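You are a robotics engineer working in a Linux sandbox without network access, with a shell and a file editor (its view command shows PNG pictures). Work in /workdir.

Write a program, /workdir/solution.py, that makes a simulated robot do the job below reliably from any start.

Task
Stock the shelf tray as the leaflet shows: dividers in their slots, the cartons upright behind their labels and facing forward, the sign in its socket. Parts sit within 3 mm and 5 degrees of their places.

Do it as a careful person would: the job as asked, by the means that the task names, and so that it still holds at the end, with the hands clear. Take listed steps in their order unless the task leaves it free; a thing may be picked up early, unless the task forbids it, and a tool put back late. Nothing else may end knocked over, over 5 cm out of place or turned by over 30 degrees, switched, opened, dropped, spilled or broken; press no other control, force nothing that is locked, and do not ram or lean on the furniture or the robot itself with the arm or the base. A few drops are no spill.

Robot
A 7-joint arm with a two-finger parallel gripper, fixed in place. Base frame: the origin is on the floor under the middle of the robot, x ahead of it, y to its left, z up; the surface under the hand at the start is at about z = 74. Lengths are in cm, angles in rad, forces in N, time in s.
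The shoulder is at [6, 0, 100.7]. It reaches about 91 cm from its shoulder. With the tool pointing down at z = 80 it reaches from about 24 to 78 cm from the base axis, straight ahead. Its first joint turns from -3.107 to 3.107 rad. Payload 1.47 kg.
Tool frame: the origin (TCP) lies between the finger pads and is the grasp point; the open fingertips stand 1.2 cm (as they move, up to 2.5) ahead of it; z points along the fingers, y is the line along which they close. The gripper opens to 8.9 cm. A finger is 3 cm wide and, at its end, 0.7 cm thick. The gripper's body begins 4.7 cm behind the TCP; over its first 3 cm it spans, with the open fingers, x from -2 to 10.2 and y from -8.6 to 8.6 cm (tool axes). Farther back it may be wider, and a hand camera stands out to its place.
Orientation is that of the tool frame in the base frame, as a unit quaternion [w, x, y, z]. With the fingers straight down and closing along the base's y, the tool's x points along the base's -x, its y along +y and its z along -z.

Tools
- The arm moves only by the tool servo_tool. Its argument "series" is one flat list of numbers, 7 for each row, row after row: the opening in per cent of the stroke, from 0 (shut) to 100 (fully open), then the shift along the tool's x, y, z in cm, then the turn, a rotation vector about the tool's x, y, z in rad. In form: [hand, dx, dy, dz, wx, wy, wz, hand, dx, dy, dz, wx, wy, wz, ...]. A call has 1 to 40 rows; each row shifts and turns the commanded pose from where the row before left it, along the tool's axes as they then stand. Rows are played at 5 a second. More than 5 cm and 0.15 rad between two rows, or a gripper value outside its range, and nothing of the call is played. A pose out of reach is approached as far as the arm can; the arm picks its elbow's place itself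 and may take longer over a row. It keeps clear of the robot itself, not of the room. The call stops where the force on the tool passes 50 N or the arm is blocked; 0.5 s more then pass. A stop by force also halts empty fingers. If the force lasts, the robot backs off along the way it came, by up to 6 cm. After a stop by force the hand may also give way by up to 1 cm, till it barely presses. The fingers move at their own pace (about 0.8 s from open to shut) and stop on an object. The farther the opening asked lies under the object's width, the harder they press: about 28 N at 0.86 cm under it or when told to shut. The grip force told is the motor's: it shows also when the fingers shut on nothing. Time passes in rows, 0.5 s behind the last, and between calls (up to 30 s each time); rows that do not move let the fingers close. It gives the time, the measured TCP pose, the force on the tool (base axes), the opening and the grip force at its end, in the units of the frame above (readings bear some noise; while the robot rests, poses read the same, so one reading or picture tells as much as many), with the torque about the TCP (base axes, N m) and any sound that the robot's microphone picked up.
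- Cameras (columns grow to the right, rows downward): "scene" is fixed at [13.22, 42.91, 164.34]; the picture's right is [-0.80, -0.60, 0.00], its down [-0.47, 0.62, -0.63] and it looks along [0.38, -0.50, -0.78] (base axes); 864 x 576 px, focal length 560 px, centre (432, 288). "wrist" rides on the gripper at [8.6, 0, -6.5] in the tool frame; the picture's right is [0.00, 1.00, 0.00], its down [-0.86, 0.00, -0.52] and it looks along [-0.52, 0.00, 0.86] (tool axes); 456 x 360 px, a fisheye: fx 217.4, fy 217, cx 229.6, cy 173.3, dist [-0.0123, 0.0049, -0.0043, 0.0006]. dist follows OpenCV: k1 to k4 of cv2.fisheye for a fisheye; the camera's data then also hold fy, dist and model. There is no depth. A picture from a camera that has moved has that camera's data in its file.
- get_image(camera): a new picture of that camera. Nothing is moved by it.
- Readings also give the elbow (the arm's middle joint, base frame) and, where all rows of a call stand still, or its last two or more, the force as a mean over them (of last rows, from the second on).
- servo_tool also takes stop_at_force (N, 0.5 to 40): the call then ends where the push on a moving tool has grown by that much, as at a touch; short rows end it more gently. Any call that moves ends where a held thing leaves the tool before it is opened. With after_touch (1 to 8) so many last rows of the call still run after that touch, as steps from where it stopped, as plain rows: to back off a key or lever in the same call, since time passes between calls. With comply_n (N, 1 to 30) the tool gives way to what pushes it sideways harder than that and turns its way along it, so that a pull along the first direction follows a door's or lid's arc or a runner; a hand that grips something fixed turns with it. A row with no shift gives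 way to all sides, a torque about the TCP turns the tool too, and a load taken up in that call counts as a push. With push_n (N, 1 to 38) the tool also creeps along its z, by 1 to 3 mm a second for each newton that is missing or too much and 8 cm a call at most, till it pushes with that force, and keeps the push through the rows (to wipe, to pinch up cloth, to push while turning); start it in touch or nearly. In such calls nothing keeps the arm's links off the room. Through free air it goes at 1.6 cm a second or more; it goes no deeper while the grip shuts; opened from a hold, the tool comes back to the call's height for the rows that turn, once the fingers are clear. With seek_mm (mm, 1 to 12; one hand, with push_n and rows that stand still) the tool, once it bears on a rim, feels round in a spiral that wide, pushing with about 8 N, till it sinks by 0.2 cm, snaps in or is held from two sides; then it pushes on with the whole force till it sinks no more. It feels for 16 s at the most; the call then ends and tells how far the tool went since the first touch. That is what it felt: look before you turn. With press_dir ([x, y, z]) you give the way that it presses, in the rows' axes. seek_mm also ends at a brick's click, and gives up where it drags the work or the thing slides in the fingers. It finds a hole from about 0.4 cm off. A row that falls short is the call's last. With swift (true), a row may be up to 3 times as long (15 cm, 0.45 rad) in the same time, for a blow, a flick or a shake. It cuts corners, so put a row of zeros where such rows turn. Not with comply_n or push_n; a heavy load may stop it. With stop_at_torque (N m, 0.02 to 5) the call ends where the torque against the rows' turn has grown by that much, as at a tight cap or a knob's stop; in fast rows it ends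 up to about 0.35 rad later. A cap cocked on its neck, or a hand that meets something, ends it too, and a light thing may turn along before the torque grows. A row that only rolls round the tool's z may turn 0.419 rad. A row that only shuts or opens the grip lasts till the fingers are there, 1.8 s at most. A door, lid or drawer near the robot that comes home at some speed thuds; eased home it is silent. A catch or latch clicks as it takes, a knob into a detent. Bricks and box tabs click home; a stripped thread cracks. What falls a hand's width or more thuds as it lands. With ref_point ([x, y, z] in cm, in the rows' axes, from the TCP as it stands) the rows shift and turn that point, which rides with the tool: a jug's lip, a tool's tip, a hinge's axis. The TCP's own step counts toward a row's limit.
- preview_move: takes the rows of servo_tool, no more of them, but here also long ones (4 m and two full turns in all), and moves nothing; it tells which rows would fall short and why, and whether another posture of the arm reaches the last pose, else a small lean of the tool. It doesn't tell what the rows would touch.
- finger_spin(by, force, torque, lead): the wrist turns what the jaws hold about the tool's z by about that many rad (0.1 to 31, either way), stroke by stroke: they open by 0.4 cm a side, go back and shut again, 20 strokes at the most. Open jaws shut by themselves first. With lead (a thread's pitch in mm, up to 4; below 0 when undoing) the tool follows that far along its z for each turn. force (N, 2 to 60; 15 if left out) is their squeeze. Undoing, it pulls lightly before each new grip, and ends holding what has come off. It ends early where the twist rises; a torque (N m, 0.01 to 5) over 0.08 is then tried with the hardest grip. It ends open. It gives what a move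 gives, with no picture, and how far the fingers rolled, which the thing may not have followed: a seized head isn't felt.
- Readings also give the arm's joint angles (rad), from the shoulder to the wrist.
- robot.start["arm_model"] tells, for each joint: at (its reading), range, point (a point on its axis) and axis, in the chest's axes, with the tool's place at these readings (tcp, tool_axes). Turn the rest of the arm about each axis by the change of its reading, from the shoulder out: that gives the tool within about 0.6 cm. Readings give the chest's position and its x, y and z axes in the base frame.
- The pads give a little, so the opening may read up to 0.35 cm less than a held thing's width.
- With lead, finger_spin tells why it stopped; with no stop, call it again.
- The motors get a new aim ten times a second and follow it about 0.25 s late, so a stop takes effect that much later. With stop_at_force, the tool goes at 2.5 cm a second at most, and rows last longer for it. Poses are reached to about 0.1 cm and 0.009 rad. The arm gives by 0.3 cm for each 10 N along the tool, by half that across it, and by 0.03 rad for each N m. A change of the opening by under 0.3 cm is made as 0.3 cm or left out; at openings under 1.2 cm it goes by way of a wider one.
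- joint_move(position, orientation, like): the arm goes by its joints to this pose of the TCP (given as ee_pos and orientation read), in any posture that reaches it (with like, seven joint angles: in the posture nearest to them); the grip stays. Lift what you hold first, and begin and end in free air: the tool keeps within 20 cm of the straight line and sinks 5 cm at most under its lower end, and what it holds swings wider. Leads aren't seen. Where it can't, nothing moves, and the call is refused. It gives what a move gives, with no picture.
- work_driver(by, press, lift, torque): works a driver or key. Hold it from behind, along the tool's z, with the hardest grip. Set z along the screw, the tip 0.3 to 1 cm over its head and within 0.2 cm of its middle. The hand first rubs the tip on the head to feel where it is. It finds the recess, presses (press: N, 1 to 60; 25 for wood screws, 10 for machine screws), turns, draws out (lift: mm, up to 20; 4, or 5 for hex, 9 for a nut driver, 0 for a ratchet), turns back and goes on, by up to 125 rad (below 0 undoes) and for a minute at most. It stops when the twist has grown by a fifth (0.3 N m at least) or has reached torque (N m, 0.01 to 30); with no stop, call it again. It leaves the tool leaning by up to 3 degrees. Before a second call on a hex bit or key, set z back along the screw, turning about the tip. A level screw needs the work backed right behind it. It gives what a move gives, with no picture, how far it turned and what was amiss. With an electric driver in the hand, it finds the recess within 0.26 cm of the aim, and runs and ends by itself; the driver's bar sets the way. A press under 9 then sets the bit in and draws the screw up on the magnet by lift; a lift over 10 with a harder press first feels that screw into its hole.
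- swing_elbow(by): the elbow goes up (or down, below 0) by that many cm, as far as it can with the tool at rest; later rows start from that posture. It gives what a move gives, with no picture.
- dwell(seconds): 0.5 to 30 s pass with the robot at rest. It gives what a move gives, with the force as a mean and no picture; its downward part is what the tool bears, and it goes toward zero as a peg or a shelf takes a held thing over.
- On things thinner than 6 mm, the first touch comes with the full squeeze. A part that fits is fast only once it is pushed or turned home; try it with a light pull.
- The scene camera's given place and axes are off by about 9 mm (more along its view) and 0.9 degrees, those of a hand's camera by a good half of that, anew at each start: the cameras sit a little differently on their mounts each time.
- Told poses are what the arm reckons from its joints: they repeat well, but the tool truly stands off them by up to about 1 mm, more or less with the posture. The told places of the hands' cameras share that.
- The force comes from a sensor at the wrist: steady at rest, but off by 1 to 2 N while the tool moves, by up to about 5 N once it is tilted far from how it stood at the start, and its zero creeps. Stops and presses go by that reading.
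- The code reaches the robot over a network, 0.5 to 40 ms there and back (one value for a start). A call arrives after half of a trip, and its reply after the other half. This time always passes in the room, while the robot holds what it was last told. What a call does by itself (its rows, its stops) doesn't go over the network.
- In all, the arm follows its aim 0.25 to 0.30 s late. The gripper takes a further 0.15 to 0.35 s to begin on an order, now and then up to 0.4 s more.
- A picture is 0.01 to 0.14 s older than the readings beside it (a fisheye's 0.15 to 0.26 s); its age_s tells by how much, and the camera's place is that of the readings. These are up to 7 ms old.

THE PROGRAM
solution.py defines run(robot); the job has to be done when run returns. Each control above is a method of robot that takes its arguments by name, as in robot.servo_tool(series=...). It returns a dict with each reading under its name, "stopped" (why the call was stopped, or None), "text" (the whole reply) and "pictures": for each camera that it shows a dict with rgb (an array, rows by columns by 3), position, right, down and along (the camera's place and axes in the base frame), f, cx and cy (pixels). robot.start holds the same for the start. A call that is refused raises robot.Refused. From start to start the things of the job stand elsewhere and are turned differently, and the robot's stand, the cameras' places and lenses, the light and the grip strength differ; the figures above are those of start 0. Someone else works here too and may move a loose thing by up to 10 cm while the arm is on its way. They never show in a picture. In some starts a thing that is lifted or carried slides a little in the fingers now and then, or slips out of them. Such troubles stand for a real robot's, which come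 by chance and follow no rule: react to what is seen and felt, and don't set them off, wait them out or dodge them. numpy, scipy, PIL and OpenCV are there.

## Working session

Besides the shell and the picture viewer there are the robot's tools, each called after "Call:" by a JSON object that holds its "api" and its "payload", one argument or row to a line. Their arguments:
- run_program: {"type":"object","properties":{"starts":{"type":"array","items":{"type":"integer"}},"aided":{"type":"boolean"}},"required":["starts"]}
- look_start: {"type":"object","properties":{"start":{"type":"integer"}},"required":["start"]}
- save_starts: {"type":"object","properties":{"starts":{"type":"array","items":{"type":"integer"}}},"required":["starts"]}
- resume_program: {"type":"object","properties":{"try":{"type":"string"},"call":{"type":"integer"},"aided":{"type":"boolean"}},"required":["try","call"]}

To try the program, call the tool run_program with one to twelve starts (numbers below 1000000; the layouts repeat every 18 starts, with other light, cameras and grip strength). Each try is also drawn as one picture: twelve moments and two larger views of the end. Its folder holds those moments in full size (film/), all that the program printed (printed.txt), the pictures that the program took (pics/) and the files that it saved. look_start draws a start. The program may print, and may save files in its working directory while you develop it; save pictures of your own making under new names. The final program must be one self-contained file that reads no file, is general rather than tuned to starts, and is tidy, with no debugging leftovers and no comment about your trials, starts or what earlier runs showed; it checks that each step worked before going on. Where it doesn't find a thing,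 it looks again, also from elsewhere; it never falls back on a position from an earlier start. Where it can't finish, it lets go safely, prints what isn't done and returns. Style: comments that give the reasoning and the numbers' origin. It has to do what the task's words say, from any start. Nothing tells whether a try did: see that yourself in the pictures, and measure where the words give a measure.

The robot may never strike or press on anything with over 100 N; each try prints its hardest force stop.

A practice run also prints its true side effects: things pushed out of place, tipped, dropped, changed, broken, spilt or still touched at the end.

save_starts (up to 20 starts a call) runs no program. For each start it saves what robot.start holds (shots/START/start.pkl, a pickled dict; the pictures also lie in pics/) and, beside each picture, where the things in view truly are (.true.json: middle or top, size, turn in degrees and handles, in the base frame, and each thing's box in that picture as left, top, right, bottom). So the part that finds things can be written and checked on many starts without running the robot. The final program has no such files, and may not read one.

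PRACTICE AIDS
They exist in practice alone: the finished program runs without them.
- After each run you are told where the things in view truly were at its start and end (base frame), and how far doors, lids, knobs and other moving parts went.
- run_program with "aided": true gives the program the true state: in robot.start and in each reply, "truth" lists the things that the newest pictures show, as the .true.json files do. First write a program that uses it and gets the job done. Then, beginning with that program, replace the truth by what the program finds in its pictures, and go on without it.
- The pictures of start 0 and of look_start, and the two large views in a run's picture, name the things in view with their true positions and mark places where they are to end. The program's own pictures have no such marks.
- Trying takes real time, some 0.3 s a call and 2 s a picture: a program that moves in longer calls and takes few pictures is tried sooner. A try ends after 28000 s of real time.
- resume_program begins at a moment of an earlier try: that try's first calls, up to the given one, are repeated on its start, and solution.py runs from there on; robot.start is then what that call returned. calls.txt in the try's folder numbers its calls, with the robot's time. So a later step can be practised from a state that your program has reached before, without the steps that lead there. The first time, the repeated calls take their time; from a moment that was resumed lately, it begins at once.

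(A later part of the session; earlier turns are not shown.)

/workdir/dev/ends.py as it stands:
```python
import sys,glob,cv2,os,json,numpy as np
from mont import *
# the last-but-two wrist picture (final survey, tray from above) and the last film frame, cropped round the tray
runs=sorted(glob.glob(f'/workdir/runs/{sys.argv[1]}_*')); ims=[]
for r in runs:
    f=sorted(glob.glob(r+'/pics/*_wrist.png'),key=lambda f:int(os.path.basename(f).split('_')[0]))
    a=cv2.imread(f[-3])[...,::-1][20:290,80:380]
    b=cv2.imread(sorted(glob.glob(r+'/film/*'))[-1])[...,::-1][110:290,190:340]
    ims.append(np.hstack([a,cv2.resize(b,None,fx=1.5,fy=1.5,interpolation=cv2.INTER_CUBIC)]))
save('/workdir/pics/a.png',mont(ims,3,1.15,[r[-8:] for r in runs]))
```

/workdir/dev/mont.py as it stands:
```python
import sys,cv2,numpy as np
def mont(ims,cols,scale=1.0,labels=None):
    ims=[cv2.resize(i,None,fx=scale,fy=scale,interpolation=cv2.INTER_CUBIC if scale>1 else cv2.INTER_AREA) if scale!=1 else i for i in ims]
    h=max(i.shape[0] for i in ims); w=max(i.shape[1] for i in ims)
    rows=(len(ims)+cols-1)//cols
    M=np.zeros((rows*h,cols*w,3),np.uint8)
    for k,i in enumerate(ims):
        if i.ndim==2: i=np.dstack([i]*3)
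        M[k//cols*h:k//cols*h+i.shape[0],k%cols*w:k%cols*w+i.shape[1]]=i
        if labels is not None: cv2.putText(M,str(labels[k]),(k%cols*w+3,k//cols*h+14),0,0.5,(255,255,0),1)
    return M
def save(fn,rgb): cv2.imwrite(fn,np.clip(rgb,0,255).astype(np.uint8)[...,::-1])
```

Call:
{"api": "run_program", "payload": {
  "starts": [320,321,322,323,324,325,326,327,328,329,330,331]
}}

```text
start 320: the program ran to its end; ended at 990 s after 483 calls; force stops 0; side effects: none; picture: runs/037_start320/film.png
truly, at the start (base frame, cm): shelf divider middle [40.4, 7.7, 77.0], turned -89.0 degrees; shelf divider middle [36.9, 12.6, 77.0], turned -94.0 degrees; shelf divider middle [38.7, 25.6, 77.0], turned -110.0 degrees; shelf divider middle [36.4, -28.8, 77.0], turned -82.0 degrees; shelf divider middle [36.5, -33.9, 77.0], turned -96.0 degrees; multivitamin carton middle [60.1, -29.4, 79.5], turned 106.0 degrees; multivitamin carton middle [53.1, 9.9, 79.5], turned -81.0 degrees; multivitamin carton middle [73.6, 27.1, 79.5], turned -76.0 degrees; ascorbic acid carton middle [38.1, 33.6, 79.7], turned -43.0 degrees; ascorbic acid carton middle [69.8, -39.8, 79.7], turned 27.0 degrees; ascorbic acid carton middle [52.5, -31.5, 79.7], turned -86.0 degrees; cough syrup carton middle [52.8, 21.3, 79.3], turned 23.0 degrees; cough syrup carton middle [68.7, -49.8, 79.3], turned -101.0 degrees; cough syrup carton middle [54.2, -50.1, 79.3], turned 160.0 degrees; allergy syrup carton middle [67.0, 14.5, 79.3], turned -96.0 degrees; allergy syrup carton middle [46.0, -42.1, 79.3], turned -121.0 degrees
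truly, at the end (base frame, cm): shelf divider middle [51.1, 2.8, 77.6], turned -90.0 degrees; shelf divider middle [51.1, -16.4, 77.6], turned -90.0 degrees; shelf divider middle [51.0, -22.8, 77.6], turned 90.0 degrees; shelf divider middle [51.1, -10.0, 77.6], turned -90.0 degrees; shelf divider middle [51.0, -3.6, 77.6], turned -90.0 degrees; multivitamin carton middle [45.9, -0.4, 80.1], turned -90.0 degrees; multivitamin carton middle [56.1, -0.4, 80.1], turned -90.0 degrees; multivitamin carton middle [51.0, -0.3, 80.1], turned -89.0 degrees; ascorbic acid carton middle [56.0, -6.8, 80.3], turned -90.0 degrees; ascorbic acid carton middle [51.1, -6.8, 80.3], turned -90.0 degrees; ascorbic acid carton middle [46.0, -6.8, 80.3], turned -90.0 degrees; cough syrup carton middle [56.0, -13.3, 79.9], turned -89.0 degrees; cough syrup carton middle [51.0, -13.2, 79.9], turned -89.0 degrees; cough syrup carton middle [46.0, -13.2, 79.9], turned -90.0 degrees; allergy syrup carton middle [51.1, -19.7, 79.9], turned -90.0 degrees; allergy syrup carton middle [56.1, -19.6, 79.9], turned -89.0 degrees

start 321: the program ran to its end; ended at 1330 s after 665 calls; force stops 0; side effects: none; picture: runs/037_start321/film.png
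truly, at the start (base frame, cm): shelf divider middle [36.5, 14.0, 77.0], turned -77.0 degrees; shelf divider middle [40.8, 21.8, 77.0], turned -93.0 degrees; shelf divider middle [38.1, 30.2, 77.0], turned -97.0 degrees; shelf divider middle [35.9, -26.3, 77.0], turned -91.0 degrees; shelf divider middle [35.5, -33.1, 77.0], turned -85.0 degrees; multivitamin carton middle [59.9, -27.3, 79.5], turned 75.0 degrees; multivitamin carton middle [52.8, 14.4, 79.5], turned -85.0 degrees; multivitamin carton middle [67.4, 37.1, 79.5], turned -60.0 degrees; ascorbic acid carton middle [52.7, 34.3, 79.7], turned -41.0 degrees; ascorbic acid carton middle [67.9, -33.9, 79.7], turned -25.0 degrees; ascorbic acid carton middle [51.3, -26.0, 79.7], turned -90.0 degrees; cough syrup carton middle [53.2, 24.2, 79.3], turned 6.0 degrees; cough syrup carton middle [68.4, -44.8, 79.3], turned -82.0 degrees; cough syrup carton middle [60.1, -43.8, 79.3], turned -162.0 degrees; allergy syrup carton middle [66.4, 25.2, 79.3], turned -116.0 degrees; allergy syrup carton middle [49.7, -37.6, 79.3], turned -103.0 degrees
truly, at the end (base frame, cm): shelf divider middle [51.1, -11.4, 77.6], turned -90.0 degrees; shelf divider middle [50.9, -17.8, 77.6], turned 90.0 degrees; shelf divider middle [51.0, -5.0, 77.6], turned -90.0 degrees; shelf divider middle [51.1, 1.4, 77.6], turned -90.0 degrees; shelf divider middle [51.0, 7.8, 77.6], turned -90.0 degrees; multivitamin carton middle [50.8, 4.6, 80.1], turned -90.0 degrees; multivitamin carton middle [56.1, 4.6, 80.1], turned -90.0 degrees; multivitamin carton middle [46.0, 4.6, 80.1], turned -90.0 degrees; ascorbic acid carton middle [56.0, -1.8, 80.3], turned -90.0 degrees; ascorbic acid carton middle [50.9, -1.9, 80.3], turned -90.0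 degrees; ascorbic acid carton middle [45.9, -1.8, 80.3], turned -90.0 degrees; cough syrup carton middle [55.9, -8.2, 79.9], turned -90.0 degrees; cough syrup carton middle [51.0, -8.3, 79.9], turned -90.0 degrees; cough syrup carton middle [46.1, -8.2, 79.9], turned -90.0 degrees; allergy syrup carton middle [50.9, -14.6, 79.9], turned -90.0 degrees; allergy syrup carton middle [56.0, -14.6, 79.9], turned -90.0 degrees
the arm stopped: stopped in row 7: the held thing left the tool; the commanded pose is now the measured one
the arm stopped: stopped in row 7: the held thing left the tool; the commanded pose is now the measured one

start 322: the program ran to its end; ended at 1372 s after 663 calls; force stops 0; side effects: none; picture: runs/037_start322/film.png
truly, at the start (base frame, cm): shelf divider middle [36.3, 17.0, 77.0], turned -92.0 degrees; shelf divider middle [37.8, 21.4, 77.0], turned -87.0 degrees; shelf divider middle [35.1, 26.3, 77.0], turned -80.0 degrees; shelf divider middle [36.6, -23.3, 77.0], turned -95.0 degrees; shelf divider middle [38.1, -29.3, 77.0], turned -80.0 degrees; multivitamin carton middle [63.3, -28.8, 79.5], turned 104.0 degrees; multivitamin carton middle [50.7, 17.6, 79.5], turned -92.0 degrees; multivitamin carton middle [63.1, 40.2, 79.5], turned 71.0 degrees; ascorbic acid carton middle [45.1, 36.0, 79.7], turned 83.0 degrees; ascorbic acid carton middle [64.0, -35.6, 79.7], turned -3.0 degrees; ascorbic acid carton middle [54.3, -29.1, 79.7], turned -129.0 degrees; cough syrup carton middle [53.2, 27.2, 79.3], turned -4.0 degrees; cough syrup carton middle [61.5, -44.9, 79.3], turned -129.0 degrees; cough syrup carton middle [50.6, -49.4, 79.3], turned 172.0 degrees; allergy syrup carton middle [60.6, 27.1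, 79.3], turned -101.0 degrees; allergy syrup carton middle [45.8, -40.6, 79.3], turned -109.0 degrees
truly, at the end (base frame, cm): shelf divider middle [51.1, -17.8, 77.6], turned -90.0 degrees; shelf divider middle [51.0, -11.4, 77.6], turned 90.0 degrees; shelf divider middle [51.1, -5.0, 77.6], turned -90.0 degrees; shelf divider middle [51.1, 7.8, 77.6], turned -90.0 degrees; shelf divider middle [51.0, 1.4, 77.6], turned -90.0 degrees; multivitamin carton middle [51.0, 4.6, 80.1], turned -90.0 degrees; multivitamin carton middle [55.9, 4.6, 80.1], turned -90.0 degrees; multivitamin carton middle [45.9, 4.5, 80.1], turned -90.0 degrees; ascorbic acid carton middle [46.0, -1.8, 80.3], turned -90.0 degrees; ascorbic acid carton middle [50.9, -1.8, 80.3], turned -90.0 degrees; ascorbic acid carton middle [56.0, -1.8, 80.3], turned -90.0 degrees; cough syrup carton middle [55.9, -8.2, 79.9], turned -90.0 degrees; cough syrup carton middle [51.0, -8.2, 79.9], turned -90.0 degrees; cough syrup carton middle [46.1, -8.3, 79.9], turned -90.0 degrees; allergy syrup carton middle [55.9, -14.6, 79.9], turned -90.0 degrees; allergy syrup carton middle [51.0, -14.6, 79.9], turned -90.0 degrees
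the arm stopped: stopped in row 24: the held thing left the tool; the commanded pose is now the measured one

start 323: the program ran to its end; ended at 1000 s after 477 calls; force stops 0; side effects: none; picture: runs/037_start323/film.png
truly, at the start (base frame, cm): shelf divider middle [44.3, 12.7, 77.0], turned -91.0 degrees; shelf divider middle [40.8, 20.6, 77.0], turned -102.0 degrees; shelf divider middle [42.4, 26.3, 77.0], turned -86.0 degrees; shelf divider middle [45.1, -25.4, 77.0], turned -104.0 degrees; shelf divider middle [53.3, -31.4, 77.0], turned -90.0 degrees; multivitamin carton middle [68.1, -28.7, 79.5], turned 102.0 degrees; multivitamin carton middle [57.1, 16.7, 79.5], turned -90.0 degrees; multivitamin carton middle [64.4, 33.6, 79.5], turned 165.0 degrees; ascorbic acid carton middle [48.3, 32.2, 79.7], turned -156.0 degrees; ascorbic acid carton middle [65.5, -40.7, 79.7], turned 11.0 degrees; ascorbic acid carton middle [58.6, -26.0, 79.7], turned -100.0 degrees; cough syrup carton middle [57.3, 25.7, 79.3], turned -4.0 degrees; cough syrup carton middle [67.0, -47.9, 79.3], turned -105.0 degrees; cough syrup carton middle [56.7, -49.7, 79.3], turned -178.0 degrees; allergy syrup carton middle [73.1, 19.4, 79.3], turned -106.0 degrees; allergy syrup carton middle [55.4, -40.5, 79.3], turned -118.0 degrees
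truly, at the end (base frame, cm): shelf divider middle [56.0, -11.4, 77.6], turned 90.0 degrees; shelf divider middle [56.1, 7.8, 77.6], turned -90.0 degrees; shelf divider middle [56.0, -5.0, 77.6], turned 90.0 degrees; shelf divider middle [56.1, 1.4, 77.6], turned 90.0 degrees; shelf divider middle [56.0, -17.8, 77.6], turned -90.0 degrees; multivitamin carton middle [56.0, 4.6, 80.1], turned -90.0 degrees; multivitamin carton middle [61.0, 4.5, 80.1], turned -90.0 degrees; multivitamin carton middle [50.9, 4.6, 80.1], turned -90.0 degrees; ascorbic acid carton middle [51.0, -1.8, 80.3], turned -90.0 degrees; ascorbic acid carton middle [55.9, -1.8, 80.3], turned -90.0 degrees; ascorbic acid carton middle [61.0, -1.8, 80.3], turned -90.0 degrees; cough syrup carton middle [60.9, -8.1, 79.9], turned -90.0 degrees; cough syrup carton middle [56.0, -8.2, 79.9], turned -90.0 degrees; cough syrup carton middle [51.0, -8.2, 79.9], turned -90.0 degrees; allergy syrup carton middle [51.0, -14.6, 79.9], turned -90.0 degrees; allergy syrup carton middle [61.0, -14.5, 79.9], turned -91.0 degrees

start 324: the program ran to its end; ended at 1346 s after 661 calls; force stops 0; side effects: none; picture: runs/037_start324/film.png
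truly, at the start (base frame, cm): shelf divider middle [40.4, 10.6, 77.0], turned -101.0 degrees; shelf divider middle [45.4, 17.0, 77.0], turned -94.0 degrees; shelf divider middle [42.7, 24.5, 77.0], turned -83.0 degrees; shelf divider middle [39.9, -32.7, 77.0], turned -89.0 degrees; shelf divider middle [43.5, -36.1, 77.0], turned -91.0 degrees; multivitamin carton middle [68.1, -32.7, 79.5], turned 103.0 degrees; multivitamin carton middle [57.5, 11.7, 79.5], turned -87.0 degrees; multivitamin carton middle [66.6, 28.5, 79.5], turned -169.0 degrees; ascorbic acid carton middle [56.6, 35.4, 79.7], turned -47.0 degrees; ascorbic acid carton middle [68.0, -42.2, 79.7], turned -25.0 degrees; ascorbic acid carton middle [57.6, -30.6, 79.7], turned -106.0 degrees; cough syrup carton middle [56.3, 22.6, 79.3], turned 5.0 degrees; cough syrup carton middle [64.6, -49.6, 79.3], turned -95.0 degrees; cough syrup carton middle [52.1, -49.1, 79.3], turned 164.0 degrees; allergy syrup carton middle [73.4, 22.4, 79.3], turned -89.0 degrees; allergy syrup carton middle [50.9, -41.0, 79.3], turned -170.0 degrees
truly, at the end (base frame, cm): shelf divider middle [56.1, 2.8, 77.6], turned -90.0 degrees; shelf divider middle [56.1, -10.0, 77.6], turned 90.0 degrees; shelf divider middle [56.1, -3.6, 77.6], turned 90.0 degrees; shelf divider middle [56.0, -22.8, 77.6], turned -90.0 degrees; shelf divider middle [56.0, -16.4, 77.6], turned 90.0 degrees; multivitamin carton middle [55.9, -0.4, 80.1], turned -90.0 degrees; multivitamin carton middle [61.0, -0.5, 80.1], turned -90.0 degrees; multivitamin carton middle [51.0, -0.5, 80.1], turned -90.0 degrees; ascorbic acid carton middle [51.0, -6.9, 80.3], turned -90.0 degrees; ascorbic acid carton middle [56.0, -6.7, 80.3], turned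 -90.0 degrees; ascorbic acid carton middle [61.1, -6.8, 80.3], turned -90.0 degrees; cough syrup carton middle [60.9, -13.2, 79.9], turned -90.0 degrees; cough syrup carton middle [55.9, -13.2, 79.9], turned -90.0 degrees; cough syrup carton middle [51.0, -13.2, 79.9], turned -90.0 degrees; allergy syrup carton middle [55.9, -19.6, 79.9], turned -90.0 degrees; allergy syrup carton middle [51.1, -19.7, 79.9], turned -90.0 degrees
the arm stopped: stopped in row 9: the held thing left the tool; the commanded pose is now the measured one

start 325: the program ran to its end; ended at 978 s after 469 calls; force stops 0; side effects: none; picture: runs/037_start325/film.png
truly, at the start (base frame, cm): shelf divider middle [35.6, 31.9, 77.0], turned -82.0 degrees; shelf divider middle [38.5, 36.1, 77.0], turned -91.0 degrees; shelf divider middle [37.1, 43.5, 77.0], turned -102.0 degrees; shelf divider middle [36.9, -9.9, 77.0], turned -99.0 degrees; shelf divider middle [35.5, -17.5, 77.0], turned -79.0 degrees; multivitamin carton middle [60.4, -12.4, 79.5], turned 47.0 degrees; multivitamin carton middle [51.0, 29.3, 79.5], turned -81.0 degrees; multivitamin carton middle [72.0, 43.4, 79.5], turned -95.0 degrees; ascorbic acid carton middle [53.2, 50.2, 79.7], turned -59.0 degrees; ascorbic acid carton middle [60.5, -22.4, 79.7], turned 9.0 degrees; ascorbic acid carton middle [51.4, -11.5, 79.7], turned -102.0 degrees; cough syrup carton middle [51.7, 40.4, 79.3], turned 17.0 degrees; cough syrup carton middle [69.6, -25.8, 79.3], turned -82.0 degrees; cough syrup carton middle [60.4, -34.1, 79.3], turned -162.0 degrees; allergy syrup carton middle [67.0, 36.0, 79.3], turned -116.0 degrees; allergy syrup carton middle [51.8, -23.6, 79.3], turned 7.0 degrees
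truly, at the end (base frame, cm): shelf divider middle [51.1, -2.8, 77.6], turned -90.0 degrees; shelf divider middle [51.1, 22.8, 77.6], turned 90.0 degrees; shelf divider middle [51.1, 10.0, 77.6], turned -90.0 degrees; shelf divider middle [51.1, 16.4, 77.6], turned -90.0 degrees; shelf divider middle [51.0, 3.6, 77.6], turned 90.0 degrees; multivitamin carton middle [46.0, 19.6, 80.1], turned -90.0 degrees; multivitamin carton middle [55.9, 19.6, 80.1], turned -90.0 degrees; multivitamin carton middle [51.1, 19.6, 80.1], turned -91.0 degrees; ascorbic acid carton middle [51.0, 13.3, 80.3], turned -90.0 degrees; ascorbic acid carton middle [56.0, 13.2, 80.3], turned -90.0 degrees; ascorbic acid carton middle [46.0, 13.2, 80.3], turned -90.0 degrees; cough syrup carton middle [46.1, 6.7, 79.9], turned -90.0 degrees; cough syrup carton middle [51.0, 6.9, 79.9], turned -90.0 degrees; cough syrup carton middle [56.0, 6.8, 79.9], turned -90.0 degrees; allergy syrup carton middle [51.0, 0.4, 79.9], turned -90.0 degrees; allergy syrup carton middle [46.0, 0.4, 79.9], turned -90.0 degrees

start 326: the program ran to its end; ended at 1044 s after 492 calls; force stops 0; side effects: none; picture: runs/037_start326/film.png
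truly, at the start (base frame, cm): shelf divider middle [41.6, 27.4, 77.0], turned -90.0 degrees; shelf divider middle [48.6, 30.8, 77.0], turned -89.0 degrees; shelf divider middle [41.6, 23.1, 77.0], turned -81.0 degrees; shelf divider middle [45.8, -17.0, 77.0], turned -94.0 degrees; shelf divider middle [52.6, -22.1, 77.0], turned -96.0 degrees; multivitamin carton middle [68.1, -19.0, 79.5], turned 79.0 degrees; multivitamin carton middle [55.9, 23.9, 79.5], turned -82.0 degrees; multivitamin carton middle [76.8, 42.5, 79.5], turned -75.0 degrees; ascorbic acid carton middle [52.2, 49.1, 79.7], turned -50.0 degrees; ascorbic acid carton middle [68.9, -27.6, 79.7], turned -18.0 degrees; ascorbic acid carton middle [59.5, -16.3, 79.7], turned -101.0 degrees; cough syrup carton middle [56.9, 38.3, 79.3], turned 7.0 degrees; cough syrup carton middle [68.3, -38.8, 79.3], turned -122.0 degrees; cough syrup carton middle [54.3, -38.1, 79.3], turned -164.0 degrees; allergy syrup carton middle [69.1, 39.9, 79.3], turned -124.0 degrees; allergy syrup carton middle [54.5, -28.6, 79.3], turned -98.0 degrees
truly, at the end (base frame, cm): shelf divider middle [56.0, -7.8, 77.6], turned -90.0 degrees; shelf divider middle [56.1, -1.4, 77.6], turned -90.0 degrees; shelf divider middle [56.0, 5.0, 77.6], turned -90.0 degrees; shelf divider middle [56.1, 11.4, 77.6], turned -90.0 degrees; shelf divider middle [56.0, 17.8, 77.6], turned 90.0 degrees; multivitamin carton middle [50.9, 14.5, 80.1], turned -91.0 degrees; multivitamin carton middle [61.0, 14.6, 80.1], turned -90.0 degrees; multivitamin carton middle [55.9, 14.6, 80.1], turned -90.0 degrees; ascorbic acid carton middle [61.1, 8.1, 80.3], turned -90.0 degrees; ascorbic acid carton middle [55.8, 8.1, 80.3], turned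 -90.0 degrees; ascorbic acid carton middle [51.0, 8.2, 80.3], turned -90.0 degrees; cough syrup carton middle [51.1, 1.8, 79.9], turned -90.0 degrees; cough syrup carton middle [55.9, 1.7, 79.9], turned -91.0 degrees; cough syrup carton middle [61.0, 1.7, 79.9], turned -90.0 degrees; allergy syrup carton middle [56.0, -4.7, 79.9], turned -90.0 degrees; allergy syrup carton middle [51.1, -4.7, 79.9], turned -90.0 degrees

start 327: the program ran to its end; ended at 1120 s after 538 calls; force stops 0; side effects: none; picture: runs/037_start327/film.png
truly, at the start (base frame, cm): shelf divider middle [41.3, 31.2, 77.0], turned -102.0 degrees; shelf divider middle [39.6, 36.6, 77.0], turned -90.0 degrees; shelf divider middle [37.4, 40.9, 77.0], turned -89.0 degrees; shelf divider middle [39.4, -11.7, 77.0], turned -97.0 degrees; shelf divider middle [38.8, -16.0, 77.0], turned -90.0 degrees; multivitamin carton middle [60.9, -10.4, 79.5], turned 95.0 degrees; multivitamin carton middle [53.7, 29.5, 79.5], turned -80.0 degrees; multivitamin carton middle [66.3, 50.4, 79.5], turned -112.0 degrees; ascorbic acid carton middle [44.9, 46.5, 79.7], turned -93.0 degrees; ascorbic acid carton middle [60.4, -26.8, 79.7], turned 177.0 degrees; ascorbic acid carton middle [53.6, -11.4, 79.7], turned 82.0 degrees; cough syrup carton middle [52.7, 41.6, 79.3], turned 1.0 degrees; cough syrup carton middle [68.8, -29.5, 79.3], turned -143.0 degrees; cough syrup carton middle [45.6, -29.1, 79.3], turned 171.0 degrees; allergy syrup carton middle [67.5, 41.7, 79.3], turned -73.0 degrees; allergy syrup carton middle [52.4, -21.3, 79.3], turned -100.0 degrees
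truly, at the end (base frame, cm): shelf divider middle [51.0, 16.4, 77.6], turned 90.0 degrees; shelf divider middle [50.9, 10.0, 77.6], turned 90.0 degrees; shelf divider middle [50.9, 3.6, 77.6], turned -90.0 degrees; shelf divider middle [50.9, -2.8, 77.6], turned -90.0 degrees; shelf divider middle [51.0, 22.8, 77.6], turned 90.0 degrees; multivitamin carton middle [46.0, 19.6, 80.1], turned -89.0 degrees; multivitamin carton middle [56.0, 19.7, 80.1], turned -90.0 degrees; multivitamin carton middle [51.1, 19.6, 80.1], turned -90.0 degrees; ascorbic acid carton middle [56.0, 13.2, 80.3], turned -90.0 degrees; ascorbic acid carton middle [46.0, 13.3, 80.3], turned -90.0 degrees; ascorbic acid carton middle [50.9, 13.3, 80.3], turned -90.0 degrees; cough syrup carton middle [55.9, 6.8, 79.9], turned -90.0 degrees; cough syrup carton middle [51.0, 6.8, 79.9], turned -90.0 degrees; cough syrup carton middle [46.1, 6.9, 79.9], turned -90.0 degrees; allergy syrup carton middle [51.0, 0.4, 79.9], turned -90.0 degrees; allergy syrup carton middle [56.0, 0.4, 79.9], turned -90.0 degrees
the arm stopped: stopped in row 19: the held thing left the tool; the commanded pose is now the measured one

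start 328: the program ran to its end; ended at 1111 s after 554 calls; force stops 0; side effects: none; picture: runs/037_start328/film.png
truly, at the start (base frame, cm): shelf divider middle [40.3, 20.0, 77.0], turned -94.0 degrees; shelf divider middle [36.8, 26.8, 77.0], turned -96.0 degrees; shelf divider middle [37.8, 31.5, 77.0], turned -95.0 degrees; shelf divider middle [39.4, -17.6, 77.0], turned -90.0 degrees; shelf divider middle [35.9, -23.8, 77.0], turned -97.0 degrees; multivitamin carton middle [66.0, -22.1, 79.5], turned -112.0 degrees; multivitamin carton middle [52.9, 20.6, 79.5], turned -96.0 degrees; multivitamin carton middle [68.7, 37.8, 79.5], turned -99.0 degrees; ascorbic acid carton middle [51.6, 45.4, 79.7], turned -92.0 degrees; ascorbic acid carton middle [61.9, -34.7, 79.7], turned 9.0 degrees; ascorbic acid carton middle [51.7, -23.6, 79.7], turned -108.0 degrees; cough syrup carton middle [52.4, 35.8, 79.3], turned -6.0 degrees; cough syrup carton middle [70.6, -30.8, 79.3], turned -107.0 degrees; cough syrup carton middle [48.2, -41.5, 79.3], turned -165.0 degrees; allergy syrup carton middle [51.3, 28.4, 79.3], turned -100.0 degrees; allergy syrup carton middle [53.5, -30.8, 79.3], turned -103.0 degrees
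truly, at the end (base frame, cm): shelf divider middle [51.1, 6.4, 77.6], turned 90.0 degrees; shelf divider middle [51.1, -12.8, 77.6], turned -90.0 degrees; shelf divider middle [51.0, -6.4, 77.6], turned -90.0 degrees; shelf divider middle [51.1, 12.8, 77.6], turned -90.0 degrees; shelf divider middle [51.0, 0.0, 77.6], turned -90.0 degrees; multivitamin carton middle [56.0, 9.6, 80.1], turned -90.0 degrees; multivitamin carton middle [45.9, 9.6, 80.1], turned -90.0 degrees; multivitamin carton middle [50.9, 9.6, 80.1], turned -91.0 degrees; ascorbic acid carton middle [46.0, 3.2, 80.3], turned -90.0 degrees; ascorbic acid carton middle [56.0, 3.2, 80.3], turned -90.0 degrees; ascorbic acid carton middle [51.0, 3.2, 80.3], turned -90.0 degrees; cough syrup carton middle [46.2, -3.3, 79.9], turned -90.0 degrees; cough syrup carton middle [51.0, -3.2, 79.9], turned -90.0 degrees; cough syrup carton middle [55.9, -3.2, 79.9], turned -90.0 degrees; allergy syrup carton middle [56.0, -9.6, 79.9], turned -90.0 degrees; allergy syrup carton middle [51.0, -9.6, 79.9], turned -90.0 degrees
the arm stopped: stopped in row 15: the held thing left the tool; the commanded pose is now the measured one

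start 329: the program ran to its end; ended at 1393 s after 675 calls; force stops 0; side effects: none; picture: runs/037_start329/film.png
truly, at the start (base frame, cm): shelf divider middle [38.2, 13.6, 77.0], turned -85.0 degrees; shelf divider middle [44.7, 21.4, 77.0], turned -95.0 degrees; shelf divider middle [39.7, 27.9, 77.0], turned -97.0 degrees; shelf divider middle [37.1, -23.8, 77.0], turned -83.0 degrees; shelf divider middle [40.8, -35.1, 77.0], turned -83.0 degrees; multivitamin carton middle [61.4, -27.1, 79.5], turned 85.0 degrees; multivitamin carton middle [52.9, 14.4, 79.5], turned -75.0 degrees; multivitamin carton middle [68.0, 32.9, 79.5], turned 140.0 degrees; ascorbic acid carton middle [61.1, 38.7, 79.7], turned -90.0 degrees; ascorbic acid carton middle [73.3, -33.1, 79.7], turned -64.0 degrees; ascorbic acid carton middle [50.6, -27.2, 79.7], turned -93.0 degrees; cough syrup carton middle [52.6, 27.5, 79.3], turned 10.0 degrees; cough syrup carton middle [58.9, -46.9, 79.3], turned -94.0 degrees; cough syrup carton middle [51.5, -45.3, 79.3], turned -154.0 degrees; allergy syrup carton middle [60.8, 25.2, 79.3], turned -110.0 degrees; allergy syrup carton middle [58.6, -34.3, 79.3], turned -72.0 degrees
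truly, at the end (base frame, cm): shelf divider middle [51.1, -11.4, 77.6], turned -90.0 degrees; shelf divider middle [51.0, 1.3, 77.6], turned -90.0 degrees; shelf divider middle [51.0, 7.7, 77.6], turned -90.0 degrees; shelf divider middle [51.0, -17.8, 77.6], turned 90.0 degrees; shelf divider middle [51.0, -5.0, 77.6], turned -90.0 degrees; multivitamin carton middle [45.9, 4.5, 80.1], turned -90.0 degrees; multivitamin carton middle [56.0, 4.4, 80.1], turned -90.0 degrees; multivitamin carton middle [51.0, 4.6, 80.1], turned -90.0 degrees; ascorbic acid carton middle [56.1, -1.9, 80.3], turned -90.0 degrees; ascorbic acid carton middle [50.9, -1.9, 80.3], turned -90.0 degrees; ascorbic acid carton middle [46.1, -1.8, 80.3], turned -90.0 degrees; cough syrup carton middle [46.1, -8.3, 79.9], turned -90.0 degrees; cough syrup carton middle [51.0, -8.3, 79.9], turned -90.0 degrees; cough syrup carton middle [56.0, -8.3, 79.9], turned -90.0 degrees; allergy syrup carton middle [51.0, -14.7, 79.9], turned -90.0 degrees; allergy syrup carton middle [46.0, -14.7, 79.9], turned -90.0 degrees
the arm stopped: stopped in row 19: the held thing left the tool; the commanded pose is now the measured one
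the arm stopped: stopped in row 18: the held thing left the tool; the commanded pose is now the measured one
the arm stopped: stopped in row 15: the held thing left the tool; the commanded pose is now the measured one

start 330: the program ran to its end; ended at 964 s after 484 calls; force stops 0; side effects: none; picture: runs/037_start330/film.png
truly, at the start (base frame, cm): shelf divider middle [38.1, 22.2, 77.0], turned -88.0 degrees; shelf divider middle [37.0, 26.8, 77.0], turned -90.0 degrees; shelf divider middle [39.7, 34.3, 77.0], turned -121.0 degrees; shelf divider middle [35.2, -18.1, 77.0], turned -92.0 degrees; shelf divider middle [38.5, -30.0, 77.0], turned -69.0 degrees; multivitamin carton middle [61.6, -24.7, 79.5], turned 161.0 degrees; multivitamin carton middle [52.2, 22.6, 79.5], turned -103.0 degrees; multivitamin carton middle [68.4, 34.8, 79.5], turned -82.0 degrees; ascorbic acid carton middle [48.6, 43.7, 79.7], turned -58.0 degrees; ascorbic acid carton middle [60.6, -33.1, 79.7], turned 26.0 degrees; ascorbic acid carton middle [52.2, -22.6, 79.7], turned -75.0 degrees; cough syrup carton middle [51.7, 30.6, 79.3], turned 69.0 degrees; cough syrup carton middle [61.0, -45.3, 79.3], turned -122.0 degrees; cough syrup carton middle [49.9, -40.6, 79.3], turned -161.0 degrees; allergy syrup carton middle [59.4, 32.2, 79.3], turned -117.0 degrees; allergy syrup carton middle [52.5, -33.2, 79.3], turned -91.0 degrees
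truly, at the end (base frame, cm): shelf divider middle [51.0, -12.8, 77.6], turned -90.0 degrees; shelf divider middle [51.0, -6.4, 77.6], turned -90.0 degrees; shelf divider middle [50.9, 0.0, 77.6], turned 90.0 degrees; shelf divider middle [51.0, 12.8, 77.6], turned -90.0 degrees; shelf divider middle [51.0, 6.4, 77.6], turned -90.0 degrees; multivitamin carton middle [55.9, 9.6, 80.1], turned -90.0 degrees; multivitamin carton middle [51.0, 9.6, 80.1], turned -90.0 degrees; multivitamin carton middle [46.0, 9.6, 80.1], turned -90.0 degrees; ascorbic acid carton middle [56.0, 3.2, 80.3], turned -90.0 degrees; ascorbic acid carton middle [50.9, 3.2, 80.3], turned -90.0 degrees; ascorbic acid carton middle [46.0, 3.2, 80.3], turned -90.0 degrees; cough syrup carton middle [55.9, -3.2, 79.9], turned -90.0 degrees; cough syrup carton middle [50.9, -3.2, 79.9], turned -90.0 degrees; cough syrup carton middle [46.0, -3.2, 79.9], turned -90.0 degrees; allergy syrup carton middle [51.0, -9.7, 79.9], turned -90.0 degrees; allergy syrup carton middle [56.0, -9.7, 79.9], turned -90.0 degrees

start 331: the program ran to its end; ended at 987 s after 484 calls; force stops 0; side effects: none; picture: runs/037_start331/film.png
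truly, at the start (base frame, cm): shelf divider middle [40.3, 28.1, 77.0], turned -87.0 degrees; shelf divider middle [36.5, 34.2, 77.0], turned -76.0 degrees; shelf divider middle [36.3, 41.9, 77.0], turned -104.0 degrees; shelf divider middle [37.1, -8.9, 77.0], turned -100.0 degrees; shelf divider middle [38.4, -17.4, 77.0], turned -90.0 degrees; multivitamin carton middle [59.3, -13.5, 79.5], turned -111.0 degrees; multivitamin carton middle [50.8, 33.2, 79.5], turned -83.0 degrees; multivitamin carton middle [60.1, 54.9, 79.5], turned -73.0 degrees; ascorbic acid carton middle [49.1, 54.9, 79.7], turned -40.0 degrees; ascorbic acid carton middle [59.5, -21.9, 79.7], turned 18.0 degrees; ascorbic acid carton middle [51.7, -13.0, 79.7], turned -108.0 degrees; cough syrup carton middle [52.5, 39.9, 79.3], turned 1.0 degrees; cough syrup carton middle [63.5, -29.2, 79.3], turned -77.0 degrees; cough syrup carton middle [48.9, -34.4, 79.3], turned -156.0 degrees; allergy syrup carton middle [55.4, 46.6, 79.3], turned -94.0 degrees; allergy syrup carton middle [50.8, -20.7, 79.3], turned -88.0 degrees
truly, at the end (base frame, cm): shelf divider middle [51.0, -2.8, 77.6], turned 90.0 degrees; shelf divider middle [51.0, 16.4, 77.6], turned -90.0 degrees; shelf divider middle [51.0, 9.9, 77.6], turned -90.0 degrees; shelf divider middle [51.0, 22.8, 77.6], turned -90.0 degrees; shelf divider middle [51.0, 3.6, 77.6], turned 90.0 degrees; multivitamin carton middle [56.0, 19.7, 80.1], turned -90.0 degrees; multivitamin carton middle [46.0, 19.6, 80.1], turned -90.0 degrees; multivitamin carton middle [50.9, 19.6, 80.1], turned -90.0 degrees; ascorbic acid carton middle [51.0, 13.1, 80.3], turned -90.0 degrees; ascorbic acid carton middle [55.9, 13.3, 80.3], turned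 -90.0 degrees; ascorbic acid carton middle [46.1, 13.2, 80.3], turned -90.0 degrees; cough syrup carton middle [50.9, 6.8, 79.9], turned -90.0 degrees; cough syrup carton middle [55.9, 6.8, 79.9], turned -89.0 degrees; cough syrup carton middle [46.0, 6.9, 79.9], turned -90.0 degrees; allergy syrup carton middle [46.0, 0.4, 79.9], turned -90.0 degrees; allergy syrup carton middle [56.0, 0.4, 79.9], turned -90.0 degrees
```

```bash
cd /workdir && md5sum solution.py && wc -l solution.py && cd dev && python ends.py 037 && ls -la /workdir/pics/a.png
```

```text
f3decf645cbf71d36d7b03c99d183dce  solution.py
1731 solution.py
-rw-r--r-- 1 agent agent 3432803 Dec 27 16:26 /workdir/pics/a.png
```

View /workdir/pics/a.png

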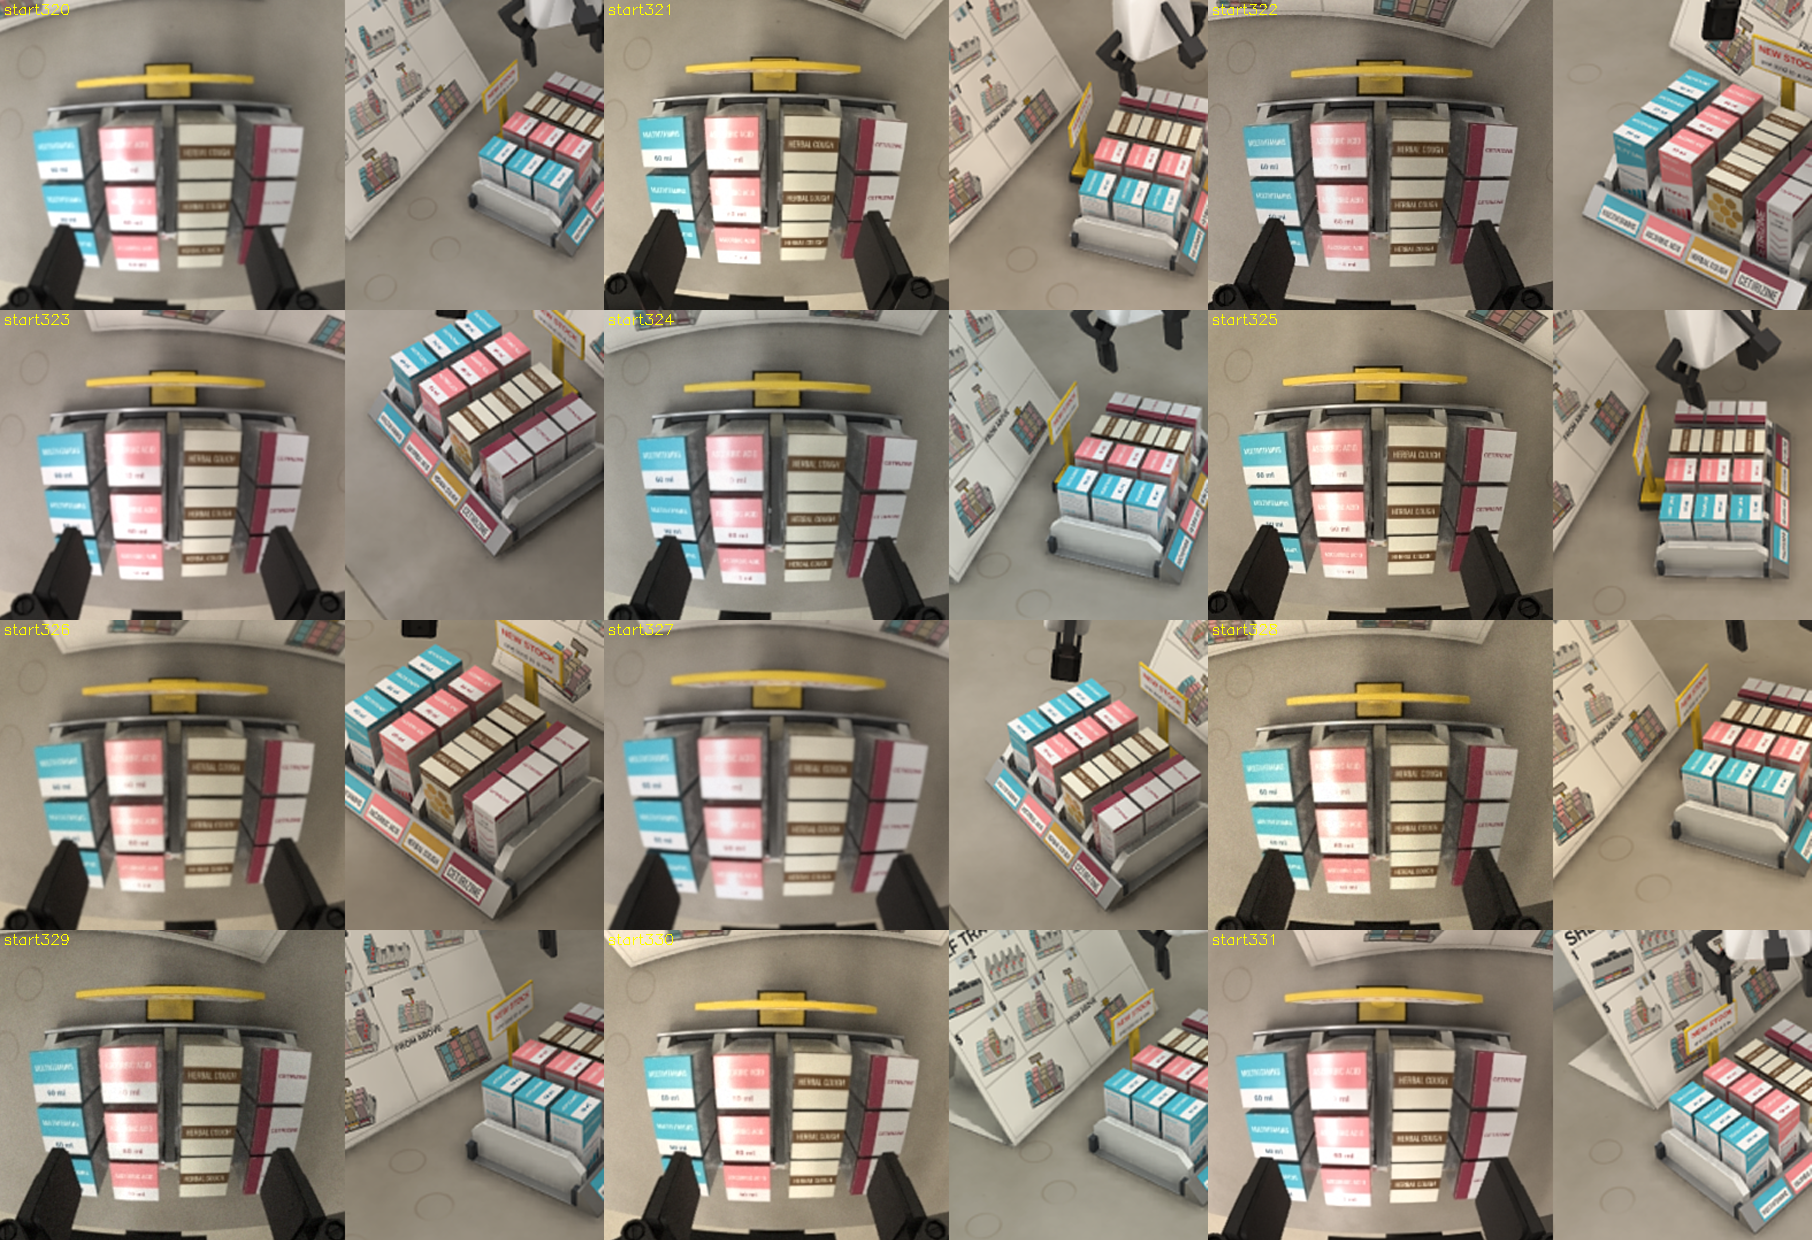

